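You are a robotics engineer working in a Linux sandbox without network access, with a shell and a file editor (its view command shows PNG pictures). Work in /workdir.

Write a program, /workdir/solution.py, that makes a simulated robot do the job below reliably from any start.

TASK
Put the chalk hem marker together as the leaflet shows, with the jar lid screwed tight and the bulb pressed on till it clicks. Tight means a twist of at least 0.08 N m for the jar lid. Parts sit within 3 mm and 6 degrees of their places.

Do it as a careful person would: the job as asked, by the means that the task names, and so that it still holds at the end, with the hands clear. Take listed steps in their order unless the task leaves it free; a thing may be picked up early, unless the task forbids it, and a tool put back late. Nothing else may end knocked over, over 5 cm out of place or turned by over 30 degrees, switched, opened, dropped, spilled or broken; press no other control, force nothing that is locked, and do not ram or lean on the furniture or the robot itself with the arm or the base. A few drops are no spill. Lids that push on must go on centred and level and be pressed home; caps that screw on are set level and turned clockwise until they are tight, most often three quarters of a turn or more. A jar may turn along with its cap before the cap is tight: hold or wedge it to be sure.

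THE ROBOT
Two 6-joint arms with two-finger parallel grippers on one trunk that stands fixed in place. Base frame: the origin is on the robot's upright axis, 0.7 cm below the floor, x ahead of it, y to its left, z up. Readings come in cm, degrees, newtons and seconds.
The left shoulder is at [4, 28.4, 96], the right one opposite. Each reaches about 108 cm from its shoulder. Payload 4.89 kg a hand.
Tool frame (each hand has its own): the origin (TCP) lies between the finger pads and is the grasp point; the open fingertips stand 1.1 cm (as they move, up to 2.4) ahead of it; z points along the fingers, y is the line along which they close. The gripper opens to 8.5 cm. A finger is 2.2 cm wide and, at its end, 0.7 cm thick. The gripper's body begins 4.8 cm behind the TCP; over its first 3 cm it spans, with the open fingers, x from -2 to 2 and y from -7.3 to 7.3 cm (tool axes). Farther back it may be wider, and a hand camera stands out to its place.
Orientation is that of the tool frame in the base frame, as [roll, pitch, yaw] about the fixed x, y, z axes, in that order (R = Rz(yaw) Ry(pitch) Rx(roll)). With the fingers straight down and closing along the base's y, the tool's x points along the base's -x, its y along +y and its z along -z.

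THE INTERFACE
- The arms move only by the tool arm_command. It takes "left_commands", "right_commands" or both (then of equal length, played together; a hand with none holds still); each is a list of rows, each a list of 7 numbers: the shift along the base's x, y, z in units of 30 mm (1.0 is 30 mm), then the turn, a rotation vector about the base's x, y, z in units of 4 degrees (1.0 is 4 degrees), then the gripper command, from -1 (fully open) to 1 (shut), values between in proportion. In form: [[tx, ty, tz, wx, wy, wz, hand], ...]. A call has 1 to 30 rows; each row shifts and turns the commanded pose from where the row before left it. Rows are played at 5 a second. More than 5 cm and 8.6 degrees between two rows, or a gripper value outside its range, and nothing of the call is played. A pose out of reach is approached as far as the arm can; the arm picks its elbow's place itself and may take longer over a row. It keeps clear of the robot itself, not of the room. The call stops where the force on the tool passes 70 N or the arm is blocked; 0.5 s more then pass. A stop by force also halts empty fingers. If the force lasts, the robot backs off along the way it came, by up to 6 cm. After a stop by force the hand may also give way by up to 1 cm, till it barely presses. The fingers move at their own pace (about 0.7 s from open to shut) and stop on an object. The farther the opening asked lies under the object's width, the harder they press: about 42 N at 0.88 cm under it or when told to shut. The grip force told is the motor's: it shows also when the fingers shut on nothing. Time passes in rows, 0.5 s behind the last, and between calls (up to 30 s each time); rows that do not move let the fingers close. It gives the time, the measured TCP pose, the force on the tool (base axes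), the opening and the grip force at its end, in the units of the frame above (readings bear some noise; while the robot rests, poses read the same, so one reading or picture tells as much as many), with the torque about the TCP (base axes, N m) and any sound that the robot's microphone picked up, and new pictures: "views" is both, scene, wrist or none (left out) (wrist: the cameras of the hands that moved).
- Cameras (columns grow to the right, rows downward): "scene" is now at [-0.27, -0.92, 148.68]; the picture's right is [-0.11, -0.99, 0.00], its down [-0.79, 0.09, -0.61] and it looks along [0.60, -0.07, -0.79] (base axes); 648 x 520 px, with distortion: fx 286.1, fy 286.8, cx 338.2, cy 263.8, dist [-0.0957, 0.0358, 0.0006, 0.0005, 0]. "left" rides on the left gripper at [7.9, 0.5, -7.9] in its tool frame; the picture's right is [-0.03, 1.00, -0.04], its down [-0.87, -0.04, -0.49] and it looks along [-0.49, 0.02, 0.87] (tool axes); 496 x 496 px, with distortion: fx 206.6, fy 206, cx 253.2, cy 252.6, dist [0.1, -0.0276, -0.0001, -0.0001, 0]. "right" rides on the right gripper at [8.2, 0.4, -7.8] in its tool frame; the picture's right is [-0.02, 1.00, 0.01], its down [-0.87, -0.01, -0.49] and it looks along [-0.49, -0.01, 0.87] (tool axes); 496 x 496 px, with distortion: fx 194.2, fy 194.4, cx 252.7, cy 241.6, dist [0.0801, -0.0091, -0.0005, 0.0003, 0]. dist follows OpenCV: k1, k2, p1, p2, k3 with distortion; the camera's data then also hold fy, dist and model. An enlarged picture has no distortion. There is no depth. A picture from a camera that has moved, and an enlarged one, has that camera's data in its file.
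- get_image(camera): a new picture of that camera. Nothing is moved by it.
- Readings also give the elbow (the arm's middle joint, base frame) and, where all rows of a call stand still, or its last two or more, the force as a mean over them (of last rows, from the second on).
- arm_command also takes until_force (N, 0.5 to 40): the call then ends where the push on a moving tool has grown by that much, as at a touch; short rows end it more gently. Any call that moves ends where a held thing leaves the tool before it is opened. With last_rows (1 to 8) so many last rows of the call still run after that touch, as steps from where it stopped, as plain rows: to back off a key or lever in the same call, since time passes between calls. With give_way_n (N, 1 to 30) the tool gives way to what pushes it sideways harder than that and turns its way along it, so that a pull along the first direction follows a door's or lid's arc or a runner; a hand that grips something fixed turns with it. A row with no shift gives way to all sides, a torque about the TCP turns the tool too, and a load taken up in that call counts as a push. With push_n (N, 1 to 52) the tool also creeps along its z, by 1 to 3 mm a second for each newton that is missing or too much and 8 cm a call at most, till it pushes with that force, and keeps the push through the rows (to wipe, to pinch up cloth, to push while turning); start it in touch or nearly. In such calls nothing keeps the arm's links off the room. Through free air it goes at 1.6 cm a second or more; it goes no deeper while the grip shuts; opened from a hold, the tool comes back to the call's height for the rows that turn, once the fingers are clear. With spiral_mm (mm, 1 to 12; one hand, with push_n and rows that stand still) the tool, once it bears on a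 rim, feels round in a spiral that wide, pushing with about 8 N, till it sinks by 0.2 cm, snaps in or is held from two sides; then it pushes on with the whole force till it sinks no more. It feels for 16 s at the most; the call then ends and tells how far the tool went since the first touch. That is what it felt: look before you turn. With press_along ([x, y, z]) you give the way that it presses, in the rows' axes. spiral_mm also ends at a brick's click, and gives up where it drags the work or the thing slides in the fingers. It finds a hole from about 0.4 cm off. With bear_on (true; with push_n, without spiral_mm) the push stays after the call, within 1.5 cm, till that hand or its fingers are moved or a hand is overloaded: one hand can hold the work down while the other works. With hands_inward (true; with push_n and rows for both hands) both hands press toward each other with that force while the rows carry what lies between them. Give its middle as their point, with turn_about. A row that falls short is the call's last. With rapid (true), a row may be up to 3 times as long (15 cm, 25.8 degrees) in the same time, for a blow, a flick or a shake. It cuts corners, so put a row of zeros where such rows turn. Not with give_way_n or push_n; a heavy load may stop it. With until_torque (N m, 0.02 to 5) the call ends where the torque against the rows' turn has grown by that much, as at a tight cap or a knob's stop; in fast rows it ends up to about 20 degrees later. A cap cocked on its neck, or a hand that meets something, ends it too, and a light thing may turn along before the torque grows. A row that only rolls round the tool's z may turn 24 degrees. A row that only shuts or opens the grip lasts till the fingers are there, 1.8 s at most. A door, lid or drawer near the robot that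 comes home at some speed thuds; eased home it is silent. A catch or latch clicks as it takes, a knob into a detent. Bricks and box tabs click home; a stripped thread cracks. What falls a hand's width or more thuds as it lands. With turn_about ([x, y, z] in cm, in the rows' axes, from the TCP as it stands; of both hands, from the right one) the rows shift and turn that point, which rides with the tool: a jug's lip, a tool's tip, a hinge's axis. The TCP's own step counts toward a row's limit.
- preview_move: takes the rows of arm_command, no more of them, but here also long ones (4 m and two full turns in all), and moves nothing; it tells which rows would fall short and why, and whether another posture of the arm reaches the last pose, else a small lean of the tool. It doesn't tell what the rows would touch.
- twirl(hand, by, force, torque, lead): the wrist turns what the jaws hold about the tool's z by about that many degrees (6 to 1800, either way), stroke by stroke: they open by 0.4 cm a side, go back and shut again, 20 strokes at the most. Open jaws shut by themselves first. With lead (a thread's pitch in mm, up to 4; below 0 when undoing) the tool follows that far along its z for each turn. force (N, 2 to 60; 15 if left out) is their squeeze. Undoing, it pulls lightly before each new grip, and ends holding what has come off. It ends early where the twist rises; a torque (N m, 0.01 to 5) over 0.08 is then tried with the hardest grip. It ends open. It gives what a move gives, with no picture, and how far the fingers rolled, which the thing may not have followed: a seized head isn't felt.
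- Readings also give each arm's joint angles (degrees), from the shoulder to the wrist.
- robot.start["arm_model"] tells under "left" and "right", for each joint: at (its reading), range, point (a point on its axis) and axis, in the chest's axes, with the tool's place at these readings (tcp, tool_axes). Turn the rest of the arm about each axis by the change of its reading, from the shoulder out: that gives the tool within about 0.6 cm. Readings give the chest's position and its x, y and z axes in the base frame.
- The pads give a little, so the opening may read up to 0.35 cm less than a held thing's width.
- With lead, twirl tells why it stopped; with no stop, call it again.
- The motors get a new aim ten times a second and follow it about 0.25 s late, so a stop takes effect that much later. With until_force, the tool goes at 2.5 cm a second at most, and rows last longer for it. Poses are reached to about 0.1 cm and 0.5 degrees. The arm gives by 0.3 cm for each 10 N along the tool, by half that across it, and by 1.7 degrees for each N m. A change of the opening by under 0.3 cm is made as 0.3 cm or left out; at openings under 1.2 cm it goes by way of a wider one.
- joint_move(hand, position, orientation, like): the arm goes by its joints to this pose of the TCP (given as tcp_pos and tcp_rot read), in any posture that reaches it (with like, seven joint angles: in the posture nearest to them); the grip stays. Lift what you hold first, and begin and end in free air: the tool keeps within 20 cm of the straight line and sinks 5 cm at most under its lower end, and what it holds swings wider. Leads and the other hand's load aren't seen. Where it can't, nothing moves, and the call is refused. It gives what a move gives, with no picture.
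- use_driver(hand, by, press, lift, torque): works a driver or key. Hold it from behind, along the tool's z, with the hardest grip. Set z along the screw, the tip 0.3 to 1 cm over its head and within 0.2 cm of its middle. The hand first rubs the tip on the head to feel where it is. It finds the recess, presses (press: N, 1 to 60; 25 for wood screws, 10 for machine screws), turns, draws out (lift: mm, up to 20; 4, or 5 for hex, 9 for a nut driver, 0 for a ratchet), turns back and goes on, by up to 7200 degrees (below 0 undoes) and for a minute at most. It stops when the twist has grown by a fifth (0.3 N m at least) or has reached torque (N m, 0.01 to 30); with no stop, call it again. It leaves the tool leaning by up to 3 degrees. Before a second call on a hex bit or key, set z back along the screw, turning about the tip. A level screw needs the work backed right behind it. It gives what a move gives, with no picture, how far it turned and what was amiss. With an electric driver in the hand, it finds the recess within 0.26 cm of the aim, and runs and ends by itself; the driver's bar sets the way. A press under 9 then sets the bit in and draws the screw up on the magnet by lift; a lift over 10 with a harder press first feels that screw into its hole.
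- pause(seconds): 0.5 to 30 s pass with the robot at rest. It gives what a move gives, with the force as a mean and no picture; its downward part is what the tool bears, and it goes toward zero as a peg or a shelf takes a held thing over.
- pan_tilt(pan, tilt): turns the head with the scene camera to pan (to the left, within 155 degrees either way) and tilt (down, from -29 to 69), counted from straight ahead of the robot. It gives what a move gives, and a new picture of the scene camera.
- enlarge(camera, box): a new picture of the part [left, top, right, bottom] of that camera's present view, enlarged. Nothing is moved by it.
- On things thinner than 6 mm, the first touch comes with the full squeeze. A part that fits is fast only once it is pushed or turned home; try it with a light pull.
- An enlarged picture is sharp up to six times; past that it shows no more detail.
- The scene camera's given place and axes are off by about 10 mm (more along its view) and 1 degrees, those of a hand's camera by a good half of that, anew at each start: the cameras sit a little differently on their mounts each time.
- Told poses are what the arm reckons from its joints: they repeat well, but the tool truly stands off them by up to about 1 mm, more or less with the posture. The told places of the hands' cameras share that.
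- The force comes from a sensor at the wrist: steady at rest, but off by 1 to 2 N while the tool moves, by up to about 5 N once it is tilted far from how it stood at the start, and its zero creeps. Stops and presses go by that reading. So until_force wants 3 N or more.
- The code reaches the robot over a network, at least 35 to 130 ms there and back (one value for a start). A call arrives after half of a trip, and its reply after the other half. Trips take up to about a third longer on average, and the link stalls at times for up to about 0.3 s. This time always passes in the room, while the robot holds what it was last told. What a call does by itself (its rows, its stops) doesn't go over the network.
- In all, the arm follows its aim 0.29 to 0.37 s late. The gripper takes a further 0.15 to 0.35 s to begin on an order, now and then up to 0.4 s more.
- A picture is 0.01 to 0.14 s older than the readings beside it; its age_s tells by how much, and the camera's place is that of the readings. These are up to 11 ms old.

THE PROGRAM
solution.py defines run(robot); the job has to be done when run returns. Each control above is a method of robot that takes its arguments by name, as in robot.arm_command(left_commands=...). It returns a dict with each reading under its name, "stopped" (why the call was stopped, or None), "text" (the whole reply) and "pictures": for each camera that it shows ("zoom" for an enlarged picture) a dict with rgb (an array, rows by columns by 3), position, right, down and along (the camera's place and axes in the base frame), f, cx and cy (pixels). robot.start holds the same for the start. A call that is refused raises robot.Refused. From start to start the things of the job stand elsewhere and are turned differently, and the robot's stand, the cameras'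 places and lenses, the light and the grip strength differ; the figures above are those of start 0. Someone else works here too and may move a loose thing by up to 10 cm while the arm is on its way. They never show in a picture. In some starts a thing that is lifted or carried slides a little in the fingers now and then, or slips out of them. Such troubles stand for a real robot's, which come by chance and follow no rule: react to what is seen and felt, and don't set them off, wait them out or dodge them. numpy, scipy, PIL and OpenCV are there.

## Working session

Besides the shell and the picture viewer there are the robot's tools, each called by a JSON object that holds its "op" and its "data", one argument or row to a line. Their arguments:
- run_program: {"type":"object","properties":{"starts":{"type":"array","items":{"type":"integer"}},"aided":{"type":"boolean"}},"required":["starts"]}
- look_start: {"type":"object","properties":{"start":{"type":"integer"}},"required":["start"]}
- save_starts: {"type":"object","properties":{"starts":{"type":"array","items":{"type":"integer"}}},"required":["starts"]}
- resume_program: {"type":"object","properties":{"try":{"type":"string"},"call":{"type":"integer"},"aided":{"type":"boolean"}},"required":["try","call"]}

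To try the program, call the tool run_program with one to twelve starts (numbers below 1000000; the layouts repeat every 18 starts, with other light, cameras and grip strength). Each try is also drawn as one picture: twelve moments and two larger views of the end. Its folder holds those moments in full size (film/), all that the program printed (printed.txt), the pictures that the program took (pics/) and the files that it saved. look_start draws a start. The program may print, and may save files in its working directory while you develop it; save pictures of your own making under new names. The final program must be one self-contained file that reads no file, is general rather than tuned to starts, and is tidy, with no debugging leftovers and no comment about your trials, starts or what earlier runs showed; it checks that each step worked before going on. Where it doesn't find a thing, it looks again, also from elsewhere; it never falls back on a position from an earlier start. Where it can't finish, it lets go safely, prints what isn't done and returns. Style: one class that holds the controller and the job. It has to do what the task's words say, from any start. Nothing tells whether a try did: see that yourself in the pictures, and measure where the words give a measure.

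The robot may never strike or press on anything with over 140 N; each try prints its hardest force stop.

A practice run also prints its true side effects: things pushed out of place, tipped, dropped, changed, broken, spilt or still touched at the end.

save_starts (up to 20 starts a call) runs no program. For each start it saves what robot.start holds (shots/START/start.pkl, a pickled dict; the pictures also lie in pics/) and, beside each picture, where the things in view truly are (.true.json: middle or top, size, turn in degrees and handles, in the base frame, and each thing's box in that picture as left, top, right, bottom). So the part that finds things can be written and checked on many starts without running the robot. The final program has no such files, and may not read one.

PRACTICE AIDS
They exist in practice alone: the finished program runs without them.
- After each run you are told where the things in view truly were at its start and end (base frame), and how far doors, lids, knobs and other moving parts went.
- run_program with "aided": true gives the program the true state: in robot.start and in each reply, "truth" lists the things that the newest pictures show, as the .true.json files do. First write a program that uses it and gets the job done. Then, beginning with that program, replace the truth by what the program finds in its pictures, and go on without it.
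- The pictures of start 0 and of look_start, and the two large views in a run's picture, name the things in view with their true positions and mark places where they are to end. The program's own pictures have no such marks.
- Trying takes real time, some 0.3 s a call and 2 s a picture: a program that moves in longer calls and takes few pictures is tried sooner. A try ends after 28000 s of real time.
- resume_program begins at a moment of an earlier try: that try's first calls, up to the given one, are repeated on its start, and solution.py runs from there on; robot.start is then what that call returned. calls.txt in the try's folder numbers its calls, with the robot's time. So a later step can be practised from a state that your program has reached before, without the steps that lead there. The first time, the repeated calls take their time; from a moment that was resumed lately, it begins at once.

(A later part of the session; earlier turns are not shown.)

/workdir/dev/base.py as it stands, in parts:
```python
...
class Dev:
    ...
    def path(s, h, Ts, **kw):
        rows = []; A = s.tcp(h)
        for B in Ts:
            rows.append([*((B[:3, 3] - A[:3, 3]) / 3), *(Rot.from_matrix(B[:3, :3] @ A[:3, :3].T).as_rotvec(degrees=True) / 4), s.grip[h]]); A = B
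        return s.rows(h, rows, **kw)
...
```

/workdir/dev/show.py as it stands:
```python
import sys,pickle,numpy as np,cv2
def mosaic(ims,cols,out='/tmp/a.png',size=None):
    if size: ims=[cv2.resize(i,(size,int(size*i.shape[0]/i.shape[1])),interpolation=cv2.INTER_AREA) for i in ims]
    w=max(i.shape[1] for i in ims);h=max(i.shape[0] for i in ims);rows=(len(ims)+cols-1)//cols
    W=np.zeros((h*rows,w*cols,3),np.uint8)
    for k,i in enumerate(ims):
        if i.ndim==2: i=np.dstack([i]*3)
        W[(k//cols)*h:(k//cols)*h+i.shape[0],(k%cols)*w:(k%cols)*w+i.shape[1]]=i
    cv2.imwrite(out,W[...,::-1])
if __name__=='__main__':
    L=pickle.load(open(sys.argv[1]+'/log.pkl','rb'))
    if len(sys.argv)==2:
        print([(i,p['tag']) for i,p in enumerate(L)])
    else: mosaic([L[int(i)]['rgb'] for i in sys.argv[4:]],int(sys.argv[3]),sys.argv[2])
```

{"op": "run_program", "data": {
  "starts": [108,109,111,112,113,115,117,119,121],
  "aided": true
}}

```text
start 108: the program ran to its end; ended at 29 s after 32 calls; force stops 0; side effects: none; picture: runs/009_start108/film.png
truly, at the start (base frame, cm): hem marker foot middle [77.6, -5.7, 77.1], turned -7.0 degrees; ruled post middle [42.5, 12.1, 76.5], turned -19.0 degrees; nozzle slider middle [67.6, -18.3, 76.0], turned -67.0 degrees; chalk jar middle [59.4, -9.3, 77.0], turned -166.0 degrees; jar lid middle [51.3, -0.8, 75.9], turned -57.0 degrees; puffer bulb middle [83.4, -26.1, 76.5], turned -70.0 degrees; leaflet middle [94.5, 15.1, 88.6], turned -49.0 degrees; post rest middle [44.9, 12.2, 75.6], turned -47.0 degrees; black crepe swatch middle [85.8, -40.2, 76.4], turned -24.0 degrees
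truly, at the end (base frame, cm): hem marker foot middle [77.6, -5.7, 77.1], turned -7.0 degrees; ruled post middle [42.5, 12.1, 76.5], turned -19.0 degrees; nozzle slider middle [67.6, -18.3, 76.0], turned -67.0 degrees; chalk jar middle [59.4, -9.3, 77.0], turned -166.0 degrees; jar lid middle [51.3, -0.8, 75.9], turned -57.0 degrees; puffer bulb middle [83.4, -26.1, 76.5], turned -70.0 degrees; leaflet middle [94.5, 15.1, 88.6], turned -49.0 degrees; green satin swatch middle [91.7, -27.0, 76.4], turned -24.0 degrees; card rest middle [93.7, -33.2, 75.5], turned -24.0 degrees; red satin swatch middle [100.4, -28.8, 76.4], turned -24.0 degrees; post rest middle [44.9, 12.2, 75.6], turned -47.0 degrees

start 109: the program ran to its end; ended at 30 s after 32 calls; force stops 0; side effects: none; picture: runs/009_start109/film.png
truly, at the start (base frame, cm): hem marker foot middle [54.8, 19.6, 76.4], turned -157.0 degrees; ruled post middle [40.5, 32.8, 76.0], turned -56.0 degrees; nozzle slider middle [69.2, 10.5, 75.2], turned 171.0 degrees; chalk jar middle [62.1, 2.9, 76.3], turned -100.0 degrees; jar lid middle [77.7, 0.4, 75.0], turned -146.0 degrees; puffer bulb middle [39.3, 13.2, 75.7], turned 19.0 degrees; black crepe swatch middle [76.1, -13.9, 75.5], turned -69.0 degrees; grey wool swatch middle [80.8, -21.1, 75.5], turned -69.0 degrees; leaflet middle [78.1, 38.1, 87.5], turned -43.0 degrees; post rest middle [43.0, 31.9, 74.6], turned -46.0 degrees; card rest middle [86.3, -14.6, 74.6], turned -69.0 degrees; green satin swatch middle [89.2, -9.0, 75.5], turned -69.0 degrees; red satin swatch middle [93.9, -16.1, 75.5], turned -69.0 degrees
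truly, at the end (base frame, cm): hem marker foot middle [54.8, 19.6, 76.4], turned -157.0 degrees; ruled post middle [40.5, 32.8, 76.0], turned -56.0 degrees; nozzle slider middle [69.2, 10.5, 75.2], turned 171.0 degrees; chalk jar middle [62.1, 2.9, 76.3], turned -100.0 degrees; jar lid middle [77.7, 0.4, 75.0], turned -146.0 degrees; puffer bulb middle [39.3, 13.2, 75.7], turned 19.0 degrees; post rest middle [43.0, 31.9, 74.6], turned -46.0 degrees; leaflet middle [78.1, 38.1, 87.5], turned -43.0 degrees; black crepe swatch middle [76.1, -13.9, 75.5], turned -69.0 degrees

start 111: the program ran to its end; ended at 31 s after 32 calls; force stops 0; side effects: none; picture: runs/009_start111/film.png
truly, at the start (base frame, cm): hem marker foot middle [67.5, -15.6, 75.7], turned -174.0 degrees; ruled post middle [62.3, -4.7, 75.5], turned -67.0 degrees; nozzle slider middle [57.1, -45.7, 74.6], turned -92.0 degrees; chalk jar middle [76.3, -37.5, 75.6], turned 105.0 degrees; jar lid middle [51.8, -14.4, 74.4], turned -179.0 degrees; puffer bulb middle [64.4, -28.9, 75.0], turned 89.0 degrees; post rest middle [65.4, -4.9, 74.1], turned -72.0 degrees; black crepe swatch middle [60.9, -68.0, 75.0], turned -57.0 degrees; green satin swatch middle [73.4, -59.9, 75.0], turned -57.0 degrees
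truly, at the end (base frame, cm): hem marker foot middle [67.5, -15.6, 75.7], turned -174.0 degrees; ruled post middle [62.3, -4.7, 75.5], turned -67.0 degrees; nozzle slider middle [57.1, -45.7, 74.6], turned -92.0 degrees; chalk jar middle [76.3, -37.5, 75.6], turned 105.0 degrees; jar lid middle [51.8, -14.4, 74.4], turned -179.0 degrees; puffer bulb middle [64.4, -28.9, 75.0], turned 89.0 degrees; post rest middle [65.4, -4.9, 74.1], turned -72.0 degrees; leaflet middle [96.1, -32.0, 86.3], turned -85.0 degrees

start 112: the program ran to its end; ended at 32 s after 32 calls; force stops 0; side effects: none; picture: runs/009_start112/film.png
truly, at the start (base frame, cm): hem marker foot middle [62.6, -35.8, 75.7], turned 9.0 degrees; ruled post middle [62.8, -20.8, 75.4], turned -61.0 degrees; nozzle slider middle [42.7, -69.6, 74.5], turned -69.0 degrees; chalk jar middle [48.8, -45.7, 75.6], turned 61.0 degrees; jar lid middle [60.1, -66.6, 74.4], turned 174.0 degrees; puffer bulb middle [59.6, -60.2, 75.0], turned -124.0 degrees; black crepe swatch middle [43.6, -83.1, 74.9], turned -82.0 degrees; post rest middle [63.5, -21.9, 74.0], turned -65.0 degrees; green satin swatch middle [57.9, -81.0, 74.9], turned -82.0 degrees; card rest middle [53.8, -86.0, 73.9], turned -82.0 degrees; grey wool swatch middle [46.8, -91.5, 74.9], turned -82.0 degrees; red satin swatch middle [61.1, -89.3, 74.9], turned -82.0 degrees
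truly, at the end (base frame, cm): hem marker foot middle [62.6, -35.8, 75.7], turned 9.0 degrees; ruled post middle [62.8, -20.8, 75.4], turned -61.0 degrees; chalk jar middle [48.8, -45.7, 75.6], turned 61.0 degrees; puffer bulb middle [59.6, -60.2, 75.0], turned -124.0 degrees; post rest middle [63.5, -21.9, 74.0], turned -65.0 degrees; leaflet middle [85.0, -44.5, 87.0], turned -90.0 degrees

start 113: the program ran to its end; ended at 30 s after 32 calls; force stops 0; side effects: none; picture: runs/009_start113/film.png
truly, at the start (base frame, cm): hem marker foot middle [64.5, -34.6, 77.1], turned -88.0 degrees; ruled post middle [53.8, -20.8, 75.9], turned -80.0 degrees; nozzle slider middle [50.6, -55.8, 75.9], turned 63.0 degrees; chalk jar middle [57.2, -68.8, 77.0], turned -95.0 degrees; jar lid middle [51.1, -40.0, 75.8], turned -54.0 degrees; puffer bulb middle [48.0, -67.7, 76.4], turned 73.0 degrees; post rest middle [56.2, -21.7, 75.3], turned -53.0 degrees; black crepe swatch middle [46.0, -83.9, 76.3], turned -85.0 degrees; green satin swatch middle [60.7, -82.5, 76.3], turned -85.0 degrees; card rest middle [56.2, -87.4, 75.3], turned -85.0 degrees
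truly, at the end (base frame, cm): hem marker foot middle [64.5, -34.6, 77.1], turned -88.0 degrees; ruled post middle [53.8, -20.8, 75.9], turned -80.0 degrees; nozzle slider middle [50.6, -55.8, 75.9], turned 63.0 degrees; jar lid middle [51.1, -40.0, 75.8], turned -54.0 degrees; post rest middle [56.2, -21.7, 75.3], turned -53.0 degrees; leaflet middle [89.6, -39.4, 87.3], turned -79.0 degrees

start 115: the program ran to its end; ended at 33 s after 32 calls; force stops 0; side effects: none; picture: runs/009_start115/film.png
truly, at the start (base frame, cm): hem marker foot middle [68.6, -42.3, 76.5], turned -161.0 degrees; ruled post middle [65.3, -18.6, 76.3], turned -73.0 degrees; nozzle slider middle [59.1, -31.7, 75.4], turned 10.0 degrees; chalk jar middle [68.0, -31.7, 76.5], turned -2.0 degrees; jar lid middle [49.9, -67.8, 75.3], turned 113.0 degrees; puffer bulb middle [62.4, -60.2, 75.9], turned -18.0 degrees; post rest middle [65.3, -18.6, 74.9], turned -73.0 degrees; black crepe swatch middle [50.8, -79.4, 75.9], turned -87.0 degrees; green satin swatch middle [65.7, -78.6, 75.9], turned -87.0 degrees; card rest middle [60.9, -83.3, 74.9], turned -87.0 degrees
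truly, at the end (base frame, cm): hem marker foot middle [68.6, -42.3, 76.5], turned -161.0 degrees; ruled post middle [65.3, -18.6, 76.3], turned -73.0 degrees; nozzle slider middle [59.1, -31.7, 75.4], turned 10.0 degrees; chalk jar middle [68.0, -31.7, 76.5], turned -2.0 degrees; puffer bulb middle [62.4, -60.2, 75.9], turned -18.0 degrees; leaflet middle [94.1, -38.0, 88.4], turned -95.0 degrees; post rest middle [65.3, -18.6, 74.9], turned -73.0 degrees; card rest middle [60.9, -83.3, 74.9], turned -87.0 degrees

start 117: the program ran to its end; ended at 30 s after 32 calls; force stops 0; side effects: none; picture: runs/009_start117/film.png
truly, at the start (base frame, cm): hem marker foot middle [68.4, 2.4, 76.2], turned 114.0 degrees; ruled post middle [54.0, 10.2, 74.6], turned -58.0 degrees; nozzle slider middle [99.6, -8.7, 75.0], turned 82.0 degrees; chalk jar middle [64.2, -14.8, 76.1], turned -93.0 degrees; jar lid middle [80.8, 5.7, 74.9], turned -2.0 degrees; puffer bulb middle [85.9, -17.6, 75.5], turned -93.0 degrees; black crepe swatch middle [85.9, -37.4, 75.3], turned -40.0 degrees; post rest middle [54.8, 16.8, 74.5], turned -66.0 degrees; green satin swatch middle [94.9, -26.5, 75.3], turned -40.0 degrees; card rest middle [95.1, -32.8, 74.4], turned -40.0 degrees; grey wool swatch middle [93.6, -41.3, 75.3], turned -40.0 degrees; leaflet middle [93.0, 23.1, 86.2], turned -66.0 degrees; red satin swatch middle [102.6, -30.4, 75.3], turned -40.0 degrees
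truly, at the end (base frame, cm): hem marker foot middle [68.4, 2.4, 76.2], turned 114.0 degrees; ruled post middle [54.0, 10.2, 74.6], turned -58.0 degrees; nozzle slider middle [99.6, -8.7, 75.0], turned 82.0 degrees; chalk jar middle [64.2, -14.8, 76.1], turned -93.0 degrees; jar lid middle [80.8, 5.7, 74.9], turned -2.0 degrees; puffer bulb middle [85.9, -17.6, 75.5], turned -93.0 degrees; post rest middle [54.8, 16.8, 74.5], turned -66.0 degrees; leaflet middle [93.0, 23.1, 86.2], turned -66.0 degrees; green satin swatch middle [94.9, -26.5, 75.3], turned -40.0 degrees

start 119: the program ran to its end; ended at 29 s after 32 calls; force stops 0; side effects: none; picture: runs/009_start119/film.png
truly, at the start (base frame, cm): hem marker foot middle [68.6, 8.4, 77.3], turned 167.0 degrees; ruled post middle [44.0, 18.4, 76.4], turned -52.0 degrees; nozzle slider middle [73.8, -15.0, 76.1], turned 110.0 degrees; chalk jar middle [64.8, -2.2, 77.2], turned -55.0 degrees; jar lid middle [89.6, -8.3, 76.0], turned -107.0 degrees; puffer bulb middle [83.0, -11.9, 76.6], turned 6.0 degrees; post rest middle [48.6, 15.1, 75.6], turned -15.0 degrees; black crepe swatch middle [90.2, -30.1, 76.5], turned -18.0 degrees; green satin swatch middle [94.8, -15.9, 76.5], turned -18.0 degrees; card rest middle [97.5, -22.0, 75.5], turned -18.0 degrees; grey wool swatch middle [99.4, -30.9, 76.5], turned -18.0 degrees
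truly, at the end (base frame, cm): hem marker foot middle [68.6, 8.4, 77.3], turned 167.0 degrees; ruled post middle [44.0, 18.4, 76.4], turned -52.0 degrees; nozzle slider middle [73.8, -15.0, 76.1], turned 110.0 degrees; chalk jar middle [64.8, -2.2, 77.2], turned -55.0 degrees; jar lid middle [89.6, -8.3, 76.0], turned -107.0 degrees; puffer bulb middle [83.0, -11.9, 76.6], turned 6.0 degrees; post rest middle [48.6, 15.1, 75.6], turned -15.0 degrees; leaflet middle [89.0, 29.6, 87.5], turned -37.0 degrees; green satin swatch middle [94.8, -15.9, 76.5], turned -18.0 degrees; card rest middle [97.5, -22.0, 75.5], turned -18.0 degrees

start 121: the program ran to its end; ended at 28 s after 32 calls; force stops 0; side effects: none; picture: runs/009_start121/film.png
truly, at the start (base frame, cm): hem marker foot middle [34.1, 14.9, 77.0], turned 112.0 degrees; ruled post middle [51.9, 35.0, 76.6], turned -89.0 degrees; nozzle slider middle [56.4, 9.8, 75.8], turned 22.0 degrees; chalk jar middle [44.6, -13.0, 76.9], turned 56.0 degrees; jar lid middle [38.7, -15.8, 75.7], turned -70.0 degrees; puffer bulb middle [34.6, -8.7, 76.3], turned -96.0 degrees; post rest middle [53.8, 34.9, 75.2], turned -98.0 degrees; leaflet middle [77.4, 5.2, 87.4], turned -86.0 degrees; green satin swatch middle [43.0, -32.8, 76.1], turned -94.0 degrees; red satin swatch middle [44.3, -41.4, 76.1], turned -94.0 degrees; leaflet middle [73.4, -54.0, 87.4], turned -77.0 degrees; card rest middle [38.0, -36.7, 75.2], turned -94.0 degrees
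truly, at the end (base frame, cm): hem marker foot middle [34.1, 14.9, 77.0], turned 112.0 degrees; ruled post middle [51.9, 35.0, 76.6], turned -89.0 degrees; nozzle slider middle [56.4, 9.8, 75.8], turned 22.0 degrees; chalk jar middle [44.6, -13.0, 76.9], turned 56.0 degrees; jar lid middle [38.7, -15.8, 75.7], turned -70.0 degrees; puffer bulb middle [34.6, -8.7, 76.3], turned -96.0 degrees; post rest middle [53.8, 34.9, 75.2], turned -98.0 degrees; leaflet middle [77.4, 5.2, 87.4], turned -86.0 degrees
```

```bash
cd /workdir && python3 - <<'EOF'
import sys,glob; sys.path.insert(0,'dev')
from show import *
Ls={f[-11:-8]:pickle.load(open(f,'rb')) for f in sorted(glob.glob('runs/009*/log.pkl'))}
ims=[Ls['108'][0]['rgb'],Ls['108'][1]['rgb'],Ls['117'][-2]['rgb'],Ls['117'][-1]['rgb']]
a=np.hstack(ims)
b=np.hstack([Ls['112'][2]['rgb'],Ls['117'][3]['rgb'],Ls['121'][2]['rgb']])
mosaic([a[:,:1944],b],1)
EOF
```

```text
(no output)
```

View /tmp/a.png

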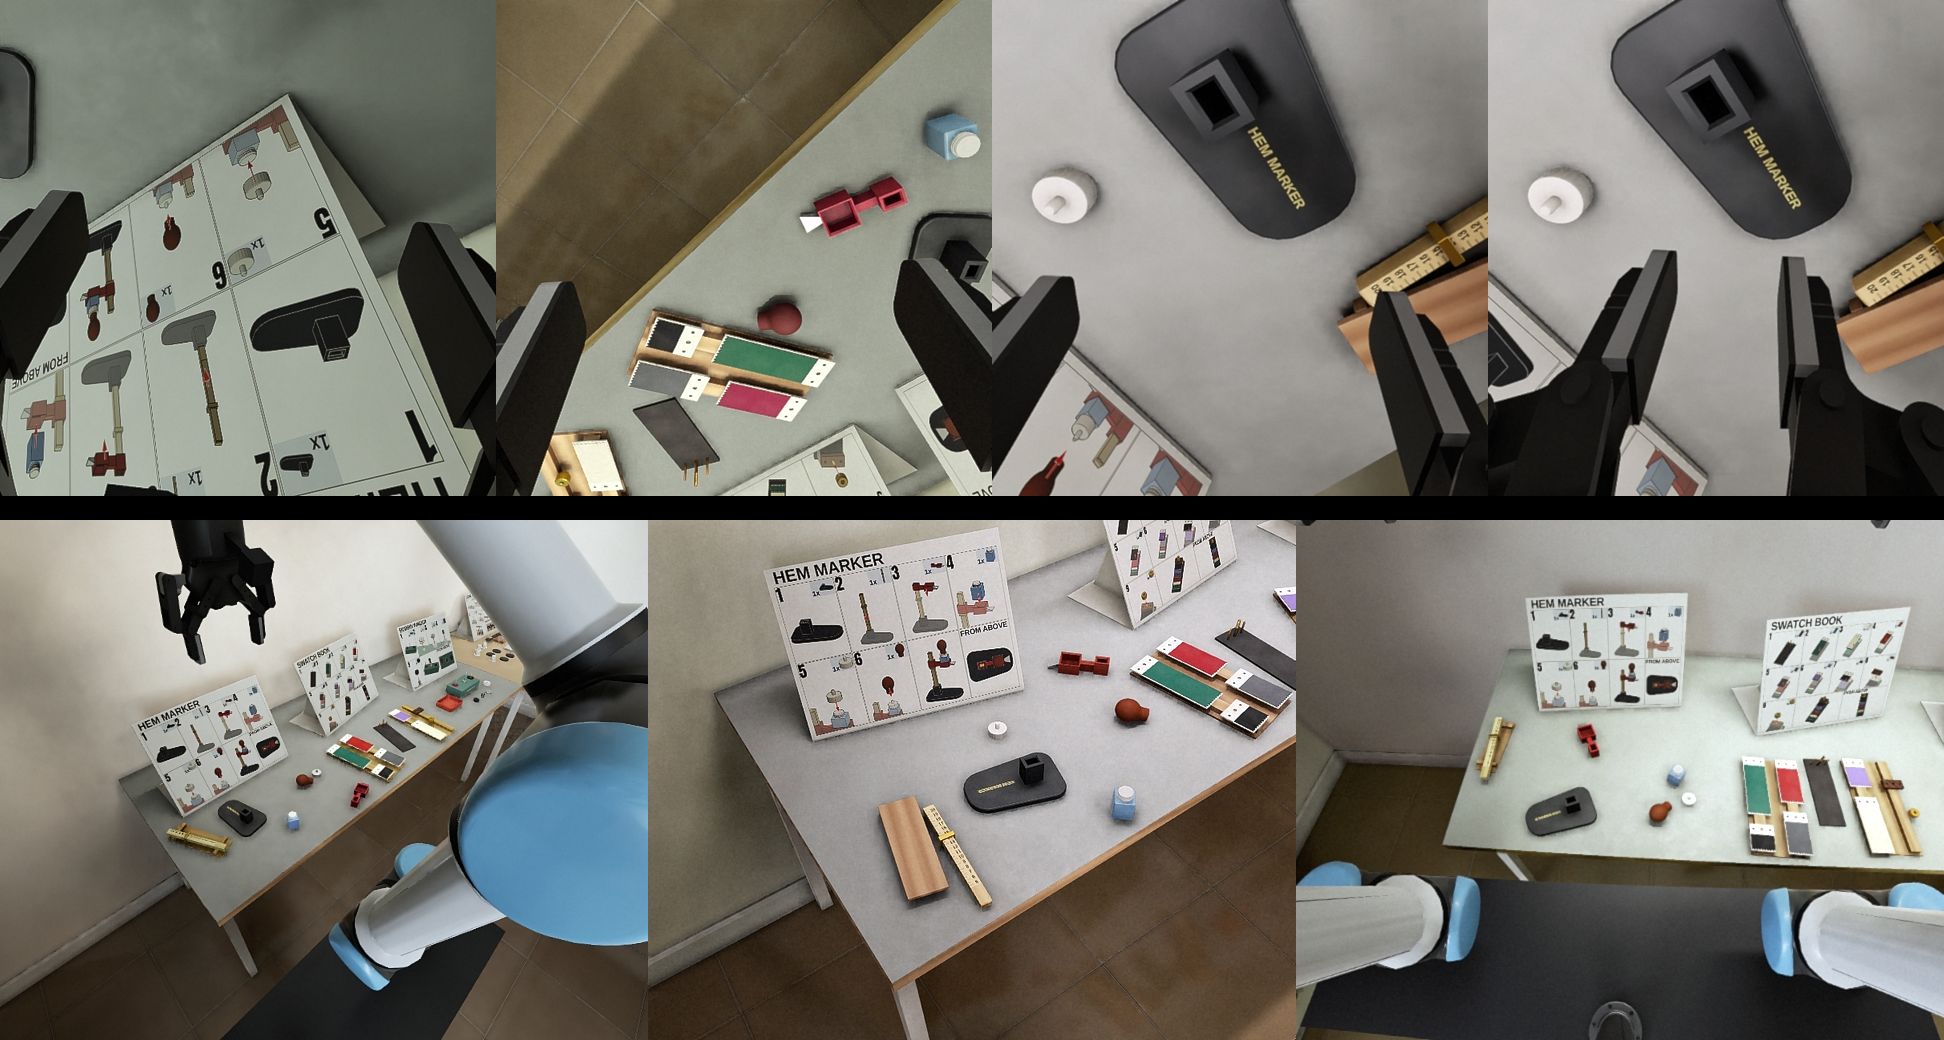

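```bash
cd /workdir && ls . dev runs && cat dev/base.py && cat dev/vis0.py
```

```text
.:
dev
mos.py
pics
runs
shots
solution.py
start0

dev:
base.py
dims.pkl
dims.py
dims2.py
e1.py
e2.py
e2lib.py
e3.py
e4.py
e5.py
rect.py
show.py
vis0.py

runs:
002_start4
004_start1
005_start1
006_start1
006_start19
007_start19
008_start19
009_start108
009_start109
009_start111
009_start112
009_start113
009_start115
009_start117
009_start119
009_start121
import pickle, time
import numpy as np, cv2
from scipy.spatial.transform import Rotation as Rot
X, Y, Z = np.eye(3)
SIDE = {'left': 1, 'right': -1}
def unit(v):
    v = np.asarray(v, float); return v / np.linalg.norm(v)
def turn(axis, deg): return Rot.from_rotvec(unit(axis) * np.radians(deg)).as_matrix()
def pose(p=(0, 0, 0), R=np.eye(3)):
    T = np.eye(4); T[:3, :3] = R; T[:3, 3] = p; return T
DOWN = np.diag([-1., 1, -1])
LIM = np.array([[-170, 170], [-95, 112], [2, 164], [-66, 273], [-170, 170], [-175, 175]])
def fk(hand, q):
    s = SIDE[hand]; q1, q2, q3, q4, q5, q6 = np.radians(q)
    psi = -s * q1; e = np.array([np.cos(psi), np.sin(psi), 0]); n = np.array([-e[1], e[0], 0])
    B = np.array([6, 42 * s, 96.])
    E = B + 42.5 * (np.sin(q2) * e + np.cos(q2) * Z) - .7 * s * n
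    W1 = E + 39.2 * (np.sin(q2 + q3) * e + np.cos(q2 + q3) * Z)
    W2 = W1 - 12.7 * s * n
    f = q2 + q3 - q4; a = np.cos(f) * e - np.sin(f) * Z; d0 = -np.cos(f) * Z - np.sin(f) * e
    W3 = W2 + 10 * a
    z = np.sin(q5) * d0 - np.cos(q5) * s * n
    x = -a * np.cos(q6) + s * np.cross(z, a) * np.sin(q6)
    return pose(W3 + 24.2 * z, np.c_[x, np.cross(z, x), z])
def ik(hand, T):
    s = SIDE[hand]; z = T[:3, 2]; w = T[:3, 3] - 24.2 * z - [6, 42 * s, 96]
    rho = np.hypot(*w[:2])
    if rho < 14: return None
    psi = np.arctan2(w[1], w[0]) + np.arcsin(13.4 * s / rho)
    e = np.array([np.cos(psi), np.sin(psi), 0]); n = np.array([-e[1], e[0], 0])
    q5 = np.arccos(np.clip(-s * z @ n, -1, 1))
    f = np.arctan2(-z @ e, -z[2]); a = np.cos(f) * e - np.sin(f) * Z
    u, v = (w - 10 * a) @ e, (w - 10 * a)[2]
    c = (u * u + v * v - 42.5 ** 2 - 39.2 ** 2) / (2 * 42.5 * 39.2)
    if abs(c) > 1: return None
    q3 = np.arccos(c); q2 = np.arctan2(u, v) - np.arctan2(39.2 * np.sin(q3), 42.5 + 39.2 * c)
    q6 = np.arctan2(s * np.cross(z, a) @ T[:3, 0], -a @ T[:3, 0])
    return np.degrees([-s * psi, q2, q3, q2 + q3 - f, q5, q6])
class Dev:
    def __init__(s, robot):
        s.r = robot; s.last = dict(robot.start); s.grip = {h: (-1 if s.last.get(h+'_grip_force',0)<1 else 1) for h in SIDE}; s.log = []; s.truth = {}; s.note(robot.start)
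    def note(s, r):
        s.last.update(r)
        for t in r.get('truth') or []: s.truth[t['name']] = t
        return r
    def tcp(s, h): return pose(s.last[h + '_tcp_pos'], Rot.from_euler('xyz', s.last[h + '_tcp_rot'], degrees=True).as_matrix())
    def q(s, h): return np.delete(s.last[h + '_joint angles'], 2)
    def rows(s, h, rows, **kw):
        for i in range(0, len(rows), 30):
            r = s.note(s.r.arm_command(**{h + '_commands': [[float(v) for v in w] for w in rows[i:i + 30]]}, **kw))
            if r['stopped']: print('STOP', r['stopped']); break
        return r
    def path(s, h, Ts, **kw):
        rows = []; A = s.tcp(h)
        for B in Ts:
            rows.append([*((B[:3, 3] - A[:3, 3]) / 3), *(Rot.from_matrix(B[:3, :3] @ A[:3, :3].T).as_rotvec(degrees=True) / 4), s.grip[h]]); A = B
        return s.rows(h, rows, **kw)
    def line(s, h, T, step=2.5, dstep=6, **kw):
        A = s.tcp(h); d = T[:3, 3] - A[:3, 3]; w = Rot.from_matrix(T[:3, :3] @ A[:3, :3].T).as_rotvec(degrees=True)
        n = max(1, int(np.ceil(max(np.linalg.norm(d) / step, np.linalg.norm(w) / dstep))))
        return s.rows(h, [[*(d / n / 3), *(w / n / 4), s.grip[h]]] * n, **kw)
    def shift(s, h, d, **kw):
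        T = s.tcp(h); T[:3, 3] += d; return s.line(h, T, **kw)
    def joint(s, h, q1):
        q0 = ik(h, s.tcp(h)); q1 = np.array(q1, float); n = 2
        while True:
            Ts = [fk(h, q0 + (q1 - q0) * k / n) for k in range(n + 1)]
            if all(np.linalg.norm(a[:3, 3] - b[:3, 3]) < 3.5 and Rot.from_matrix(a[:3, :3].T @ b[:3, :3]).magnitude() < np.radians(7.5) for a, b in zip(Ts, Ts[1:])): break
            n += 2
        return s.path(h, Ts[1:])
    def goto(s, h, T, zsafe):
        A = s.tcp(h)
        if A[2, 3] < zsafe - .5: s.shift(h, [0, 0, zsafe - A[2, 3]])
        B = T.copy(); B[2, 3] = max(zsafe, T[2, 3])
        s.joint(h, ik(h, B)); return s.line(h, T)
    def jaws(s, h, w, n=1):
        s.grip[h] = float(np.clip(1 - 2 * w / 8.5, -1, 1)); return s.rows(h, [[0] * 6 + [s.grip[h]]] * n)
    def snap(s, cam, tag=''):
        r = s.note(s.r.get_image(camera=cam)); p = r['pictures'][cam]; s.keep(cam, p, tag); return p
    def keep(s, cam, p, tag):
        p = dict(p); p['cam'] = cam; p['tag'] = tag; p['truth'] = dict(s.truth)
        p['tcps'] = {h: s.tcp(h) for h in SIDE}; p['widths'] = {h: s.last[h + '_width'] for h in SIDE}
        s.log.append(p)
    def zoom(s, cam, p, c, rad, tag=''):
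        R = np.c_[p['right'], p['down'], p['along']]; v = R.T @ (np.array(c) - p['position'])
        uv = cv2.projectPoints(v[None], np.zeros(3), np.zeros(3), np.array([[p['f'], 0, p['cx']], [0, p['fy'], p['cy']], [0, 0, 1]]), np.array(p['dist'], float))[0].ravel()
        H, W = p['rgb'].shape[:2]; r = min(max(p['f'] * rad / v[2], W / 12), H / 2 - 1)
        u = np.clip(uv[0], r, W - r); v = np.clip(uv[1], r, H - r)
        box = [int(u - r), int(v - r), int(u + r), int(v + r)]
        z = s.note(s.r.enlarge(camera=cam, box=box))['pictures']['zoom']; z['box'] = box; s.keep(cam, z, tag); return z
    def save(s): pickle.dump(s.log, open('log.pkl', 'wb'))
    def say(s, h, msg=''):
        L = s.last; print(msg, 't', L['t'], L[h + '_tcp_pos'], L[h + '_tcp_rot'], 'F', L[h + '_wrist_force'], 'M', L[h + '_torque'], 'w', L[h + '_width'], L[h + '_grip_force'], {k: v for k, v in L.items() if 'sound' in k})
import sys; sys.path.insert(0,'/workdir/dev')
from base import *; from show import mosaic
from types import SimpleNamespace as Record
from scipy.spatial import ConvexHull
def carry(T, P): return P @ T[:3, :3].T + T[:3, 3]
def rect(x, y, z, cx=0., cy=0.): return [(cx + i * x / 2, cy + j * y / 2, z) for i in (-1, 1) for j in (-1, 1)]
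def ring(r, z, cx=0., cy=0., n=32):
    a = np.arange(n) * 2 * np.pi / n
    return [(cx + r * np.cos(t), cy + r * np.sin(t), z) for t in a]
def solid(points, paint, hollow=False):
    V = np.array(points, float); H = ConvexHull(V); N = H.equations[:, :3]; E = []; A = []
    for f, (tri, nb) in enumerate(zip(H.simplices, H.neighbors)):
        for k, g in enumerate(nb):
            if g > f and N[f] @ N[g] < .99999: E.append(np.delete(tri, k)); A.append((N[f], N[g]))
    A = np.array(A)
    return Record(V=V, planes=np.unique(H.equations.round(6), axis=0), E=np.array(E), sides=A, crease=(A[:, 0] * A[:, 1]).sum(1) < .6, paint=paint, hollow=hollow)
def chord(model, P, eye):
    tot = np.zeros(len(P)); D = eye - P
    for s in model:
        a = P @ s.planes[:, :3].T + s.planes[:, 3] + (-.004 if s.hollow else .004); b = D @ s.planes[:, :3].T
        t = -a / np.where(np.abs(b) < 1e-9, 1e-9, b)
        L = np.clip(np.where(b >= 0, t, 1).min(1).clip(max=1) - np.where(b < 0, t, 0).max(1).clip(min=0), 0, None)
        tot += -L if s.hollow else L
    return tot * np.linalg.norm(D, axis=1)
def edges(model, eye, spacing):
    out = []; off = 0
    for k, s in enumerate(model):
        a, b = s.V[s.E[:, 0]], s.V[s.E[:, 1]]
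        front = np.einsum('ekj,ej->ek', s.sides, eye - a) > 0
        use = s.crease & (np.abs(a - b)[:, 2] < 1e-6) if s.hollow else (front[:, 0] != front[:, 1]) | (s.crease & front.all(1))
        idx = np.flatnonzero(use); L = np.linalg.norm(b - a, axis=1)[idx]; cum = np.r_[0, np.cumsum(L)]
        at = np.arange(spacing / 2, cum[-1], spacing); e = np.searchsorted(cum, at) - 1
        out.append(np.c_[s.E[idx[e]] + off, (at - cum[e]) / L[e], np.full(len(e), k)]); off += len(s.V)
    o = np.vstack(out); V = np.vstack([s.V for s in model]); i, j, t = o[:, 0].astype(int), o[:, 1].astype(int), o[:, 2:3]
    P = V[i] * (1 - t) + V[j] * t; ok = chord(model, P, eye) < .01
    return i[ok], j[ok], t[ok]
def project(v, P):
    Q = (P - v.c) @ v.R; return Q[..., :2] / Q[..., 2:] * v.f + v.pp
def find_edges(img, uv, n, reach):
    k = np.arange(-reach - 2, reach + 3); tn = n[:, ::-1] * [1, -1]; prof = 0
    for o in (-2, 0, 2):
        g = (uv[:, None] + n[:, None] * k[:, None] + o * tn[:, None]).astype(np.float32)
        prof = prof + cv2.remap(img, g[..., 0], g[..., 1], cv2.INTER_LINEAR, borderMode=cv2.BORDER_REPLICATE) / 3
    G = np.linalg.norm(prof[:, 2:] - prof[:, :-2], axis=2)
    m = G[:, 1:-1]; peak = (m >= G[:, :-2]) & (m > G[:, 2:]) & (m > .03)
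    sc = peak * np.sqrt(m) * np.exp(-(k[2:-2] / reach) ** 2 * 1.5); b = sc.argmax(1); r = np.arange(len(uv))
    l, c, h = G[r, b], G[r, b + 1], G[r, b + 2]
    return k[2:-2][b] + np.clip(.5 * (l - h) / (l - 2 * c + h - 1e-9), -.5, .5), sc[r, b] > 0
def mkview(p):
    return Record(rgb=p['rgb'], img=cv2.GaussianBlur(np.log(p['rgb'].astype(np.float32) + 60), (0, 0), .8), cam=p['cam'], R0=np.c_[p['right'], p['down'], p['along']], c0=np.array(p['position']), f=p['f'], pp=np.array([p['cx'], p['cy']]) - .5, tag=p['tag'], p=p)
```

```bash
cd /workdir && cat dev/dims2.py && cat dev/e5.py && cat dev/show.py
```

```text
from dims import *
import dims
L=pickle.load(open('runs/004_start1/log.pkl','rb')); tr=L[-1]['truth']; s=1.017
n='ruled post'; views=[mkview(p) for p in L if 'box' in p and p['tag']==n]; best=None
for z in (.4,.8,1.2,1.6):
  for y in (-.8,-.3,.2):
    D=dict(dims.D); poses={n:truth_pose(tr[n],verts(n,D),s)}; cams={'left':np.array([0,y,z,0,0,0.])}
    sd=solve(views,poses,D,s,[(.4,0)]*4+[(.2,0)]*3+[(.2,1)]*4+[(.07,1)]*4,cams)
    q=np.mean([(v.ok&(abs(v.off)<.02)).mean() for v in views])
    if best is None or q>best[0]: best=(q,D,poses,cams,sd,[draw(v) for v in views[1:4]])
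q,D,poses,cams,sd,ims=best
print(q,cams,' '.join(f'{k}={D[k]:.3f}' for k in D if sd[k]<.15),carry(poses[n],np.array([0,0,9.6*s])))
import rect as RR
t=tr['post rest'];R=turn(Z,t['yaw']);o=np.array([*t['centre'][:2],73.83])
def cp(v):
    setcam(v,cams['left']);p=dict(v.p);p.update(position=v.c,right=v.R[:,0],down=v.R[:,1],along=v.R[:,2]);return p
a=np.hstack(ims);b=np.hstack([RR.rect(cp(views[3]),o+Z*h,R[:,1],-R[:,0],20,8,37.2) for h in (.4,1.6)])
cv2.imwrite('/tmp/a.png',np.vstack([a,b])[...,::-1])
PARK = [0, -15, 70, 55, 90, 0]
def run(robot):
    d = Dev(robot); P = robot.start['pictures']
    for h in SIDE: d.zoom(h, P[h], d.tcp(h)[:3, 3], 7, 'fingers')
    for h in SIDE: d.joint(h, PARK)
    p = d.snap('scene', 'over')
    for u, v in ((324, 250), (230, 270), (420, 250)):
        box = [u - 130, v - 104, u + 130, v + 104]
        z = d.note(robot.enlarge(camera='scene', box=box))['pictures']['zoom']; z['box'] = box; d.keep('scene', z, 'tile')
    for n, r in (('hem marker foot', 12), ('ruled post', 14), ('nozzle slider', 9), ('chalk jar', 6), ('jar lid', 6), ('puffer bulb', 6)):
        if n in d.truth: d.zoom('scene', p, d.truth[n]['centre'], r, n)
    c = np.array(d.truth['hem marker foot']['centre']); h = 'left' if c[1] > 0 else 'right'
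    for yaw, obl in [(0, 15), (-80, 20), (80, 20)]:
        R = turn(Z, yaw) @ DOWN; camp = c + R[:, 0] * 19 * np.tan(np.radians(obl)) + 19 * Z
        d.goto(h, pose(camp - R @ [8, 0, -7.8], R), c[2] + 11); d.rows(h, [[0] * 6 + [-1]] * 2)
        p = d.snap(h, 'full'); d.zoom(h, p, c, 10, 'hem marker foot')
    d.zoom(h, p, d.tcp(h)[:3, 3], 7, 'fingers')
    d.jaws(h, 3.3, 3); d.zoom(h, p, d.tcp(h)[:3, 3], 7, 'fingers3')
    d.save()
import sys,pickle,numpy as np,cv2
def mosaic(ims,cols,out='/tmp/a.png',size=None):
    if size: ims=[cv2.resize(i,(size,int(size*i.shape[0]/i.shape[1])),interpolation=cv2.INTER_AREA) for i in ims]
    w=max(i.shape[1] for i in ims);h=max(i.shape[0] for i in ims);rows=(len(ims)+cols-1)//cols
    W=np.zeros((h*rows,w*cols,3),np.uint8)
    for k,i in enumerate(ims):
        if i.ndim==2: i=np.dstack([i]*3)
        W[(k//cols)*h:(k//cols)*h+i.shape[0],(k%cols)*w:(k%cols)*w+i.shape[1]]=i
    cv2.imwrite(out,W[...,::-1])
if __name__=='__main__':
    L=pickle.load(open(sys.argv[1]+'/log.pkl','rb'))
    if len(sys.argv)==2:
        print([(i,p['tag']) for i,p in enumerate(L)])
    else: mosaic([L[int(i)]['rgb'] for i in sys.argv[4:]],int(sys.argv[3]),sys.argv[2])
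```

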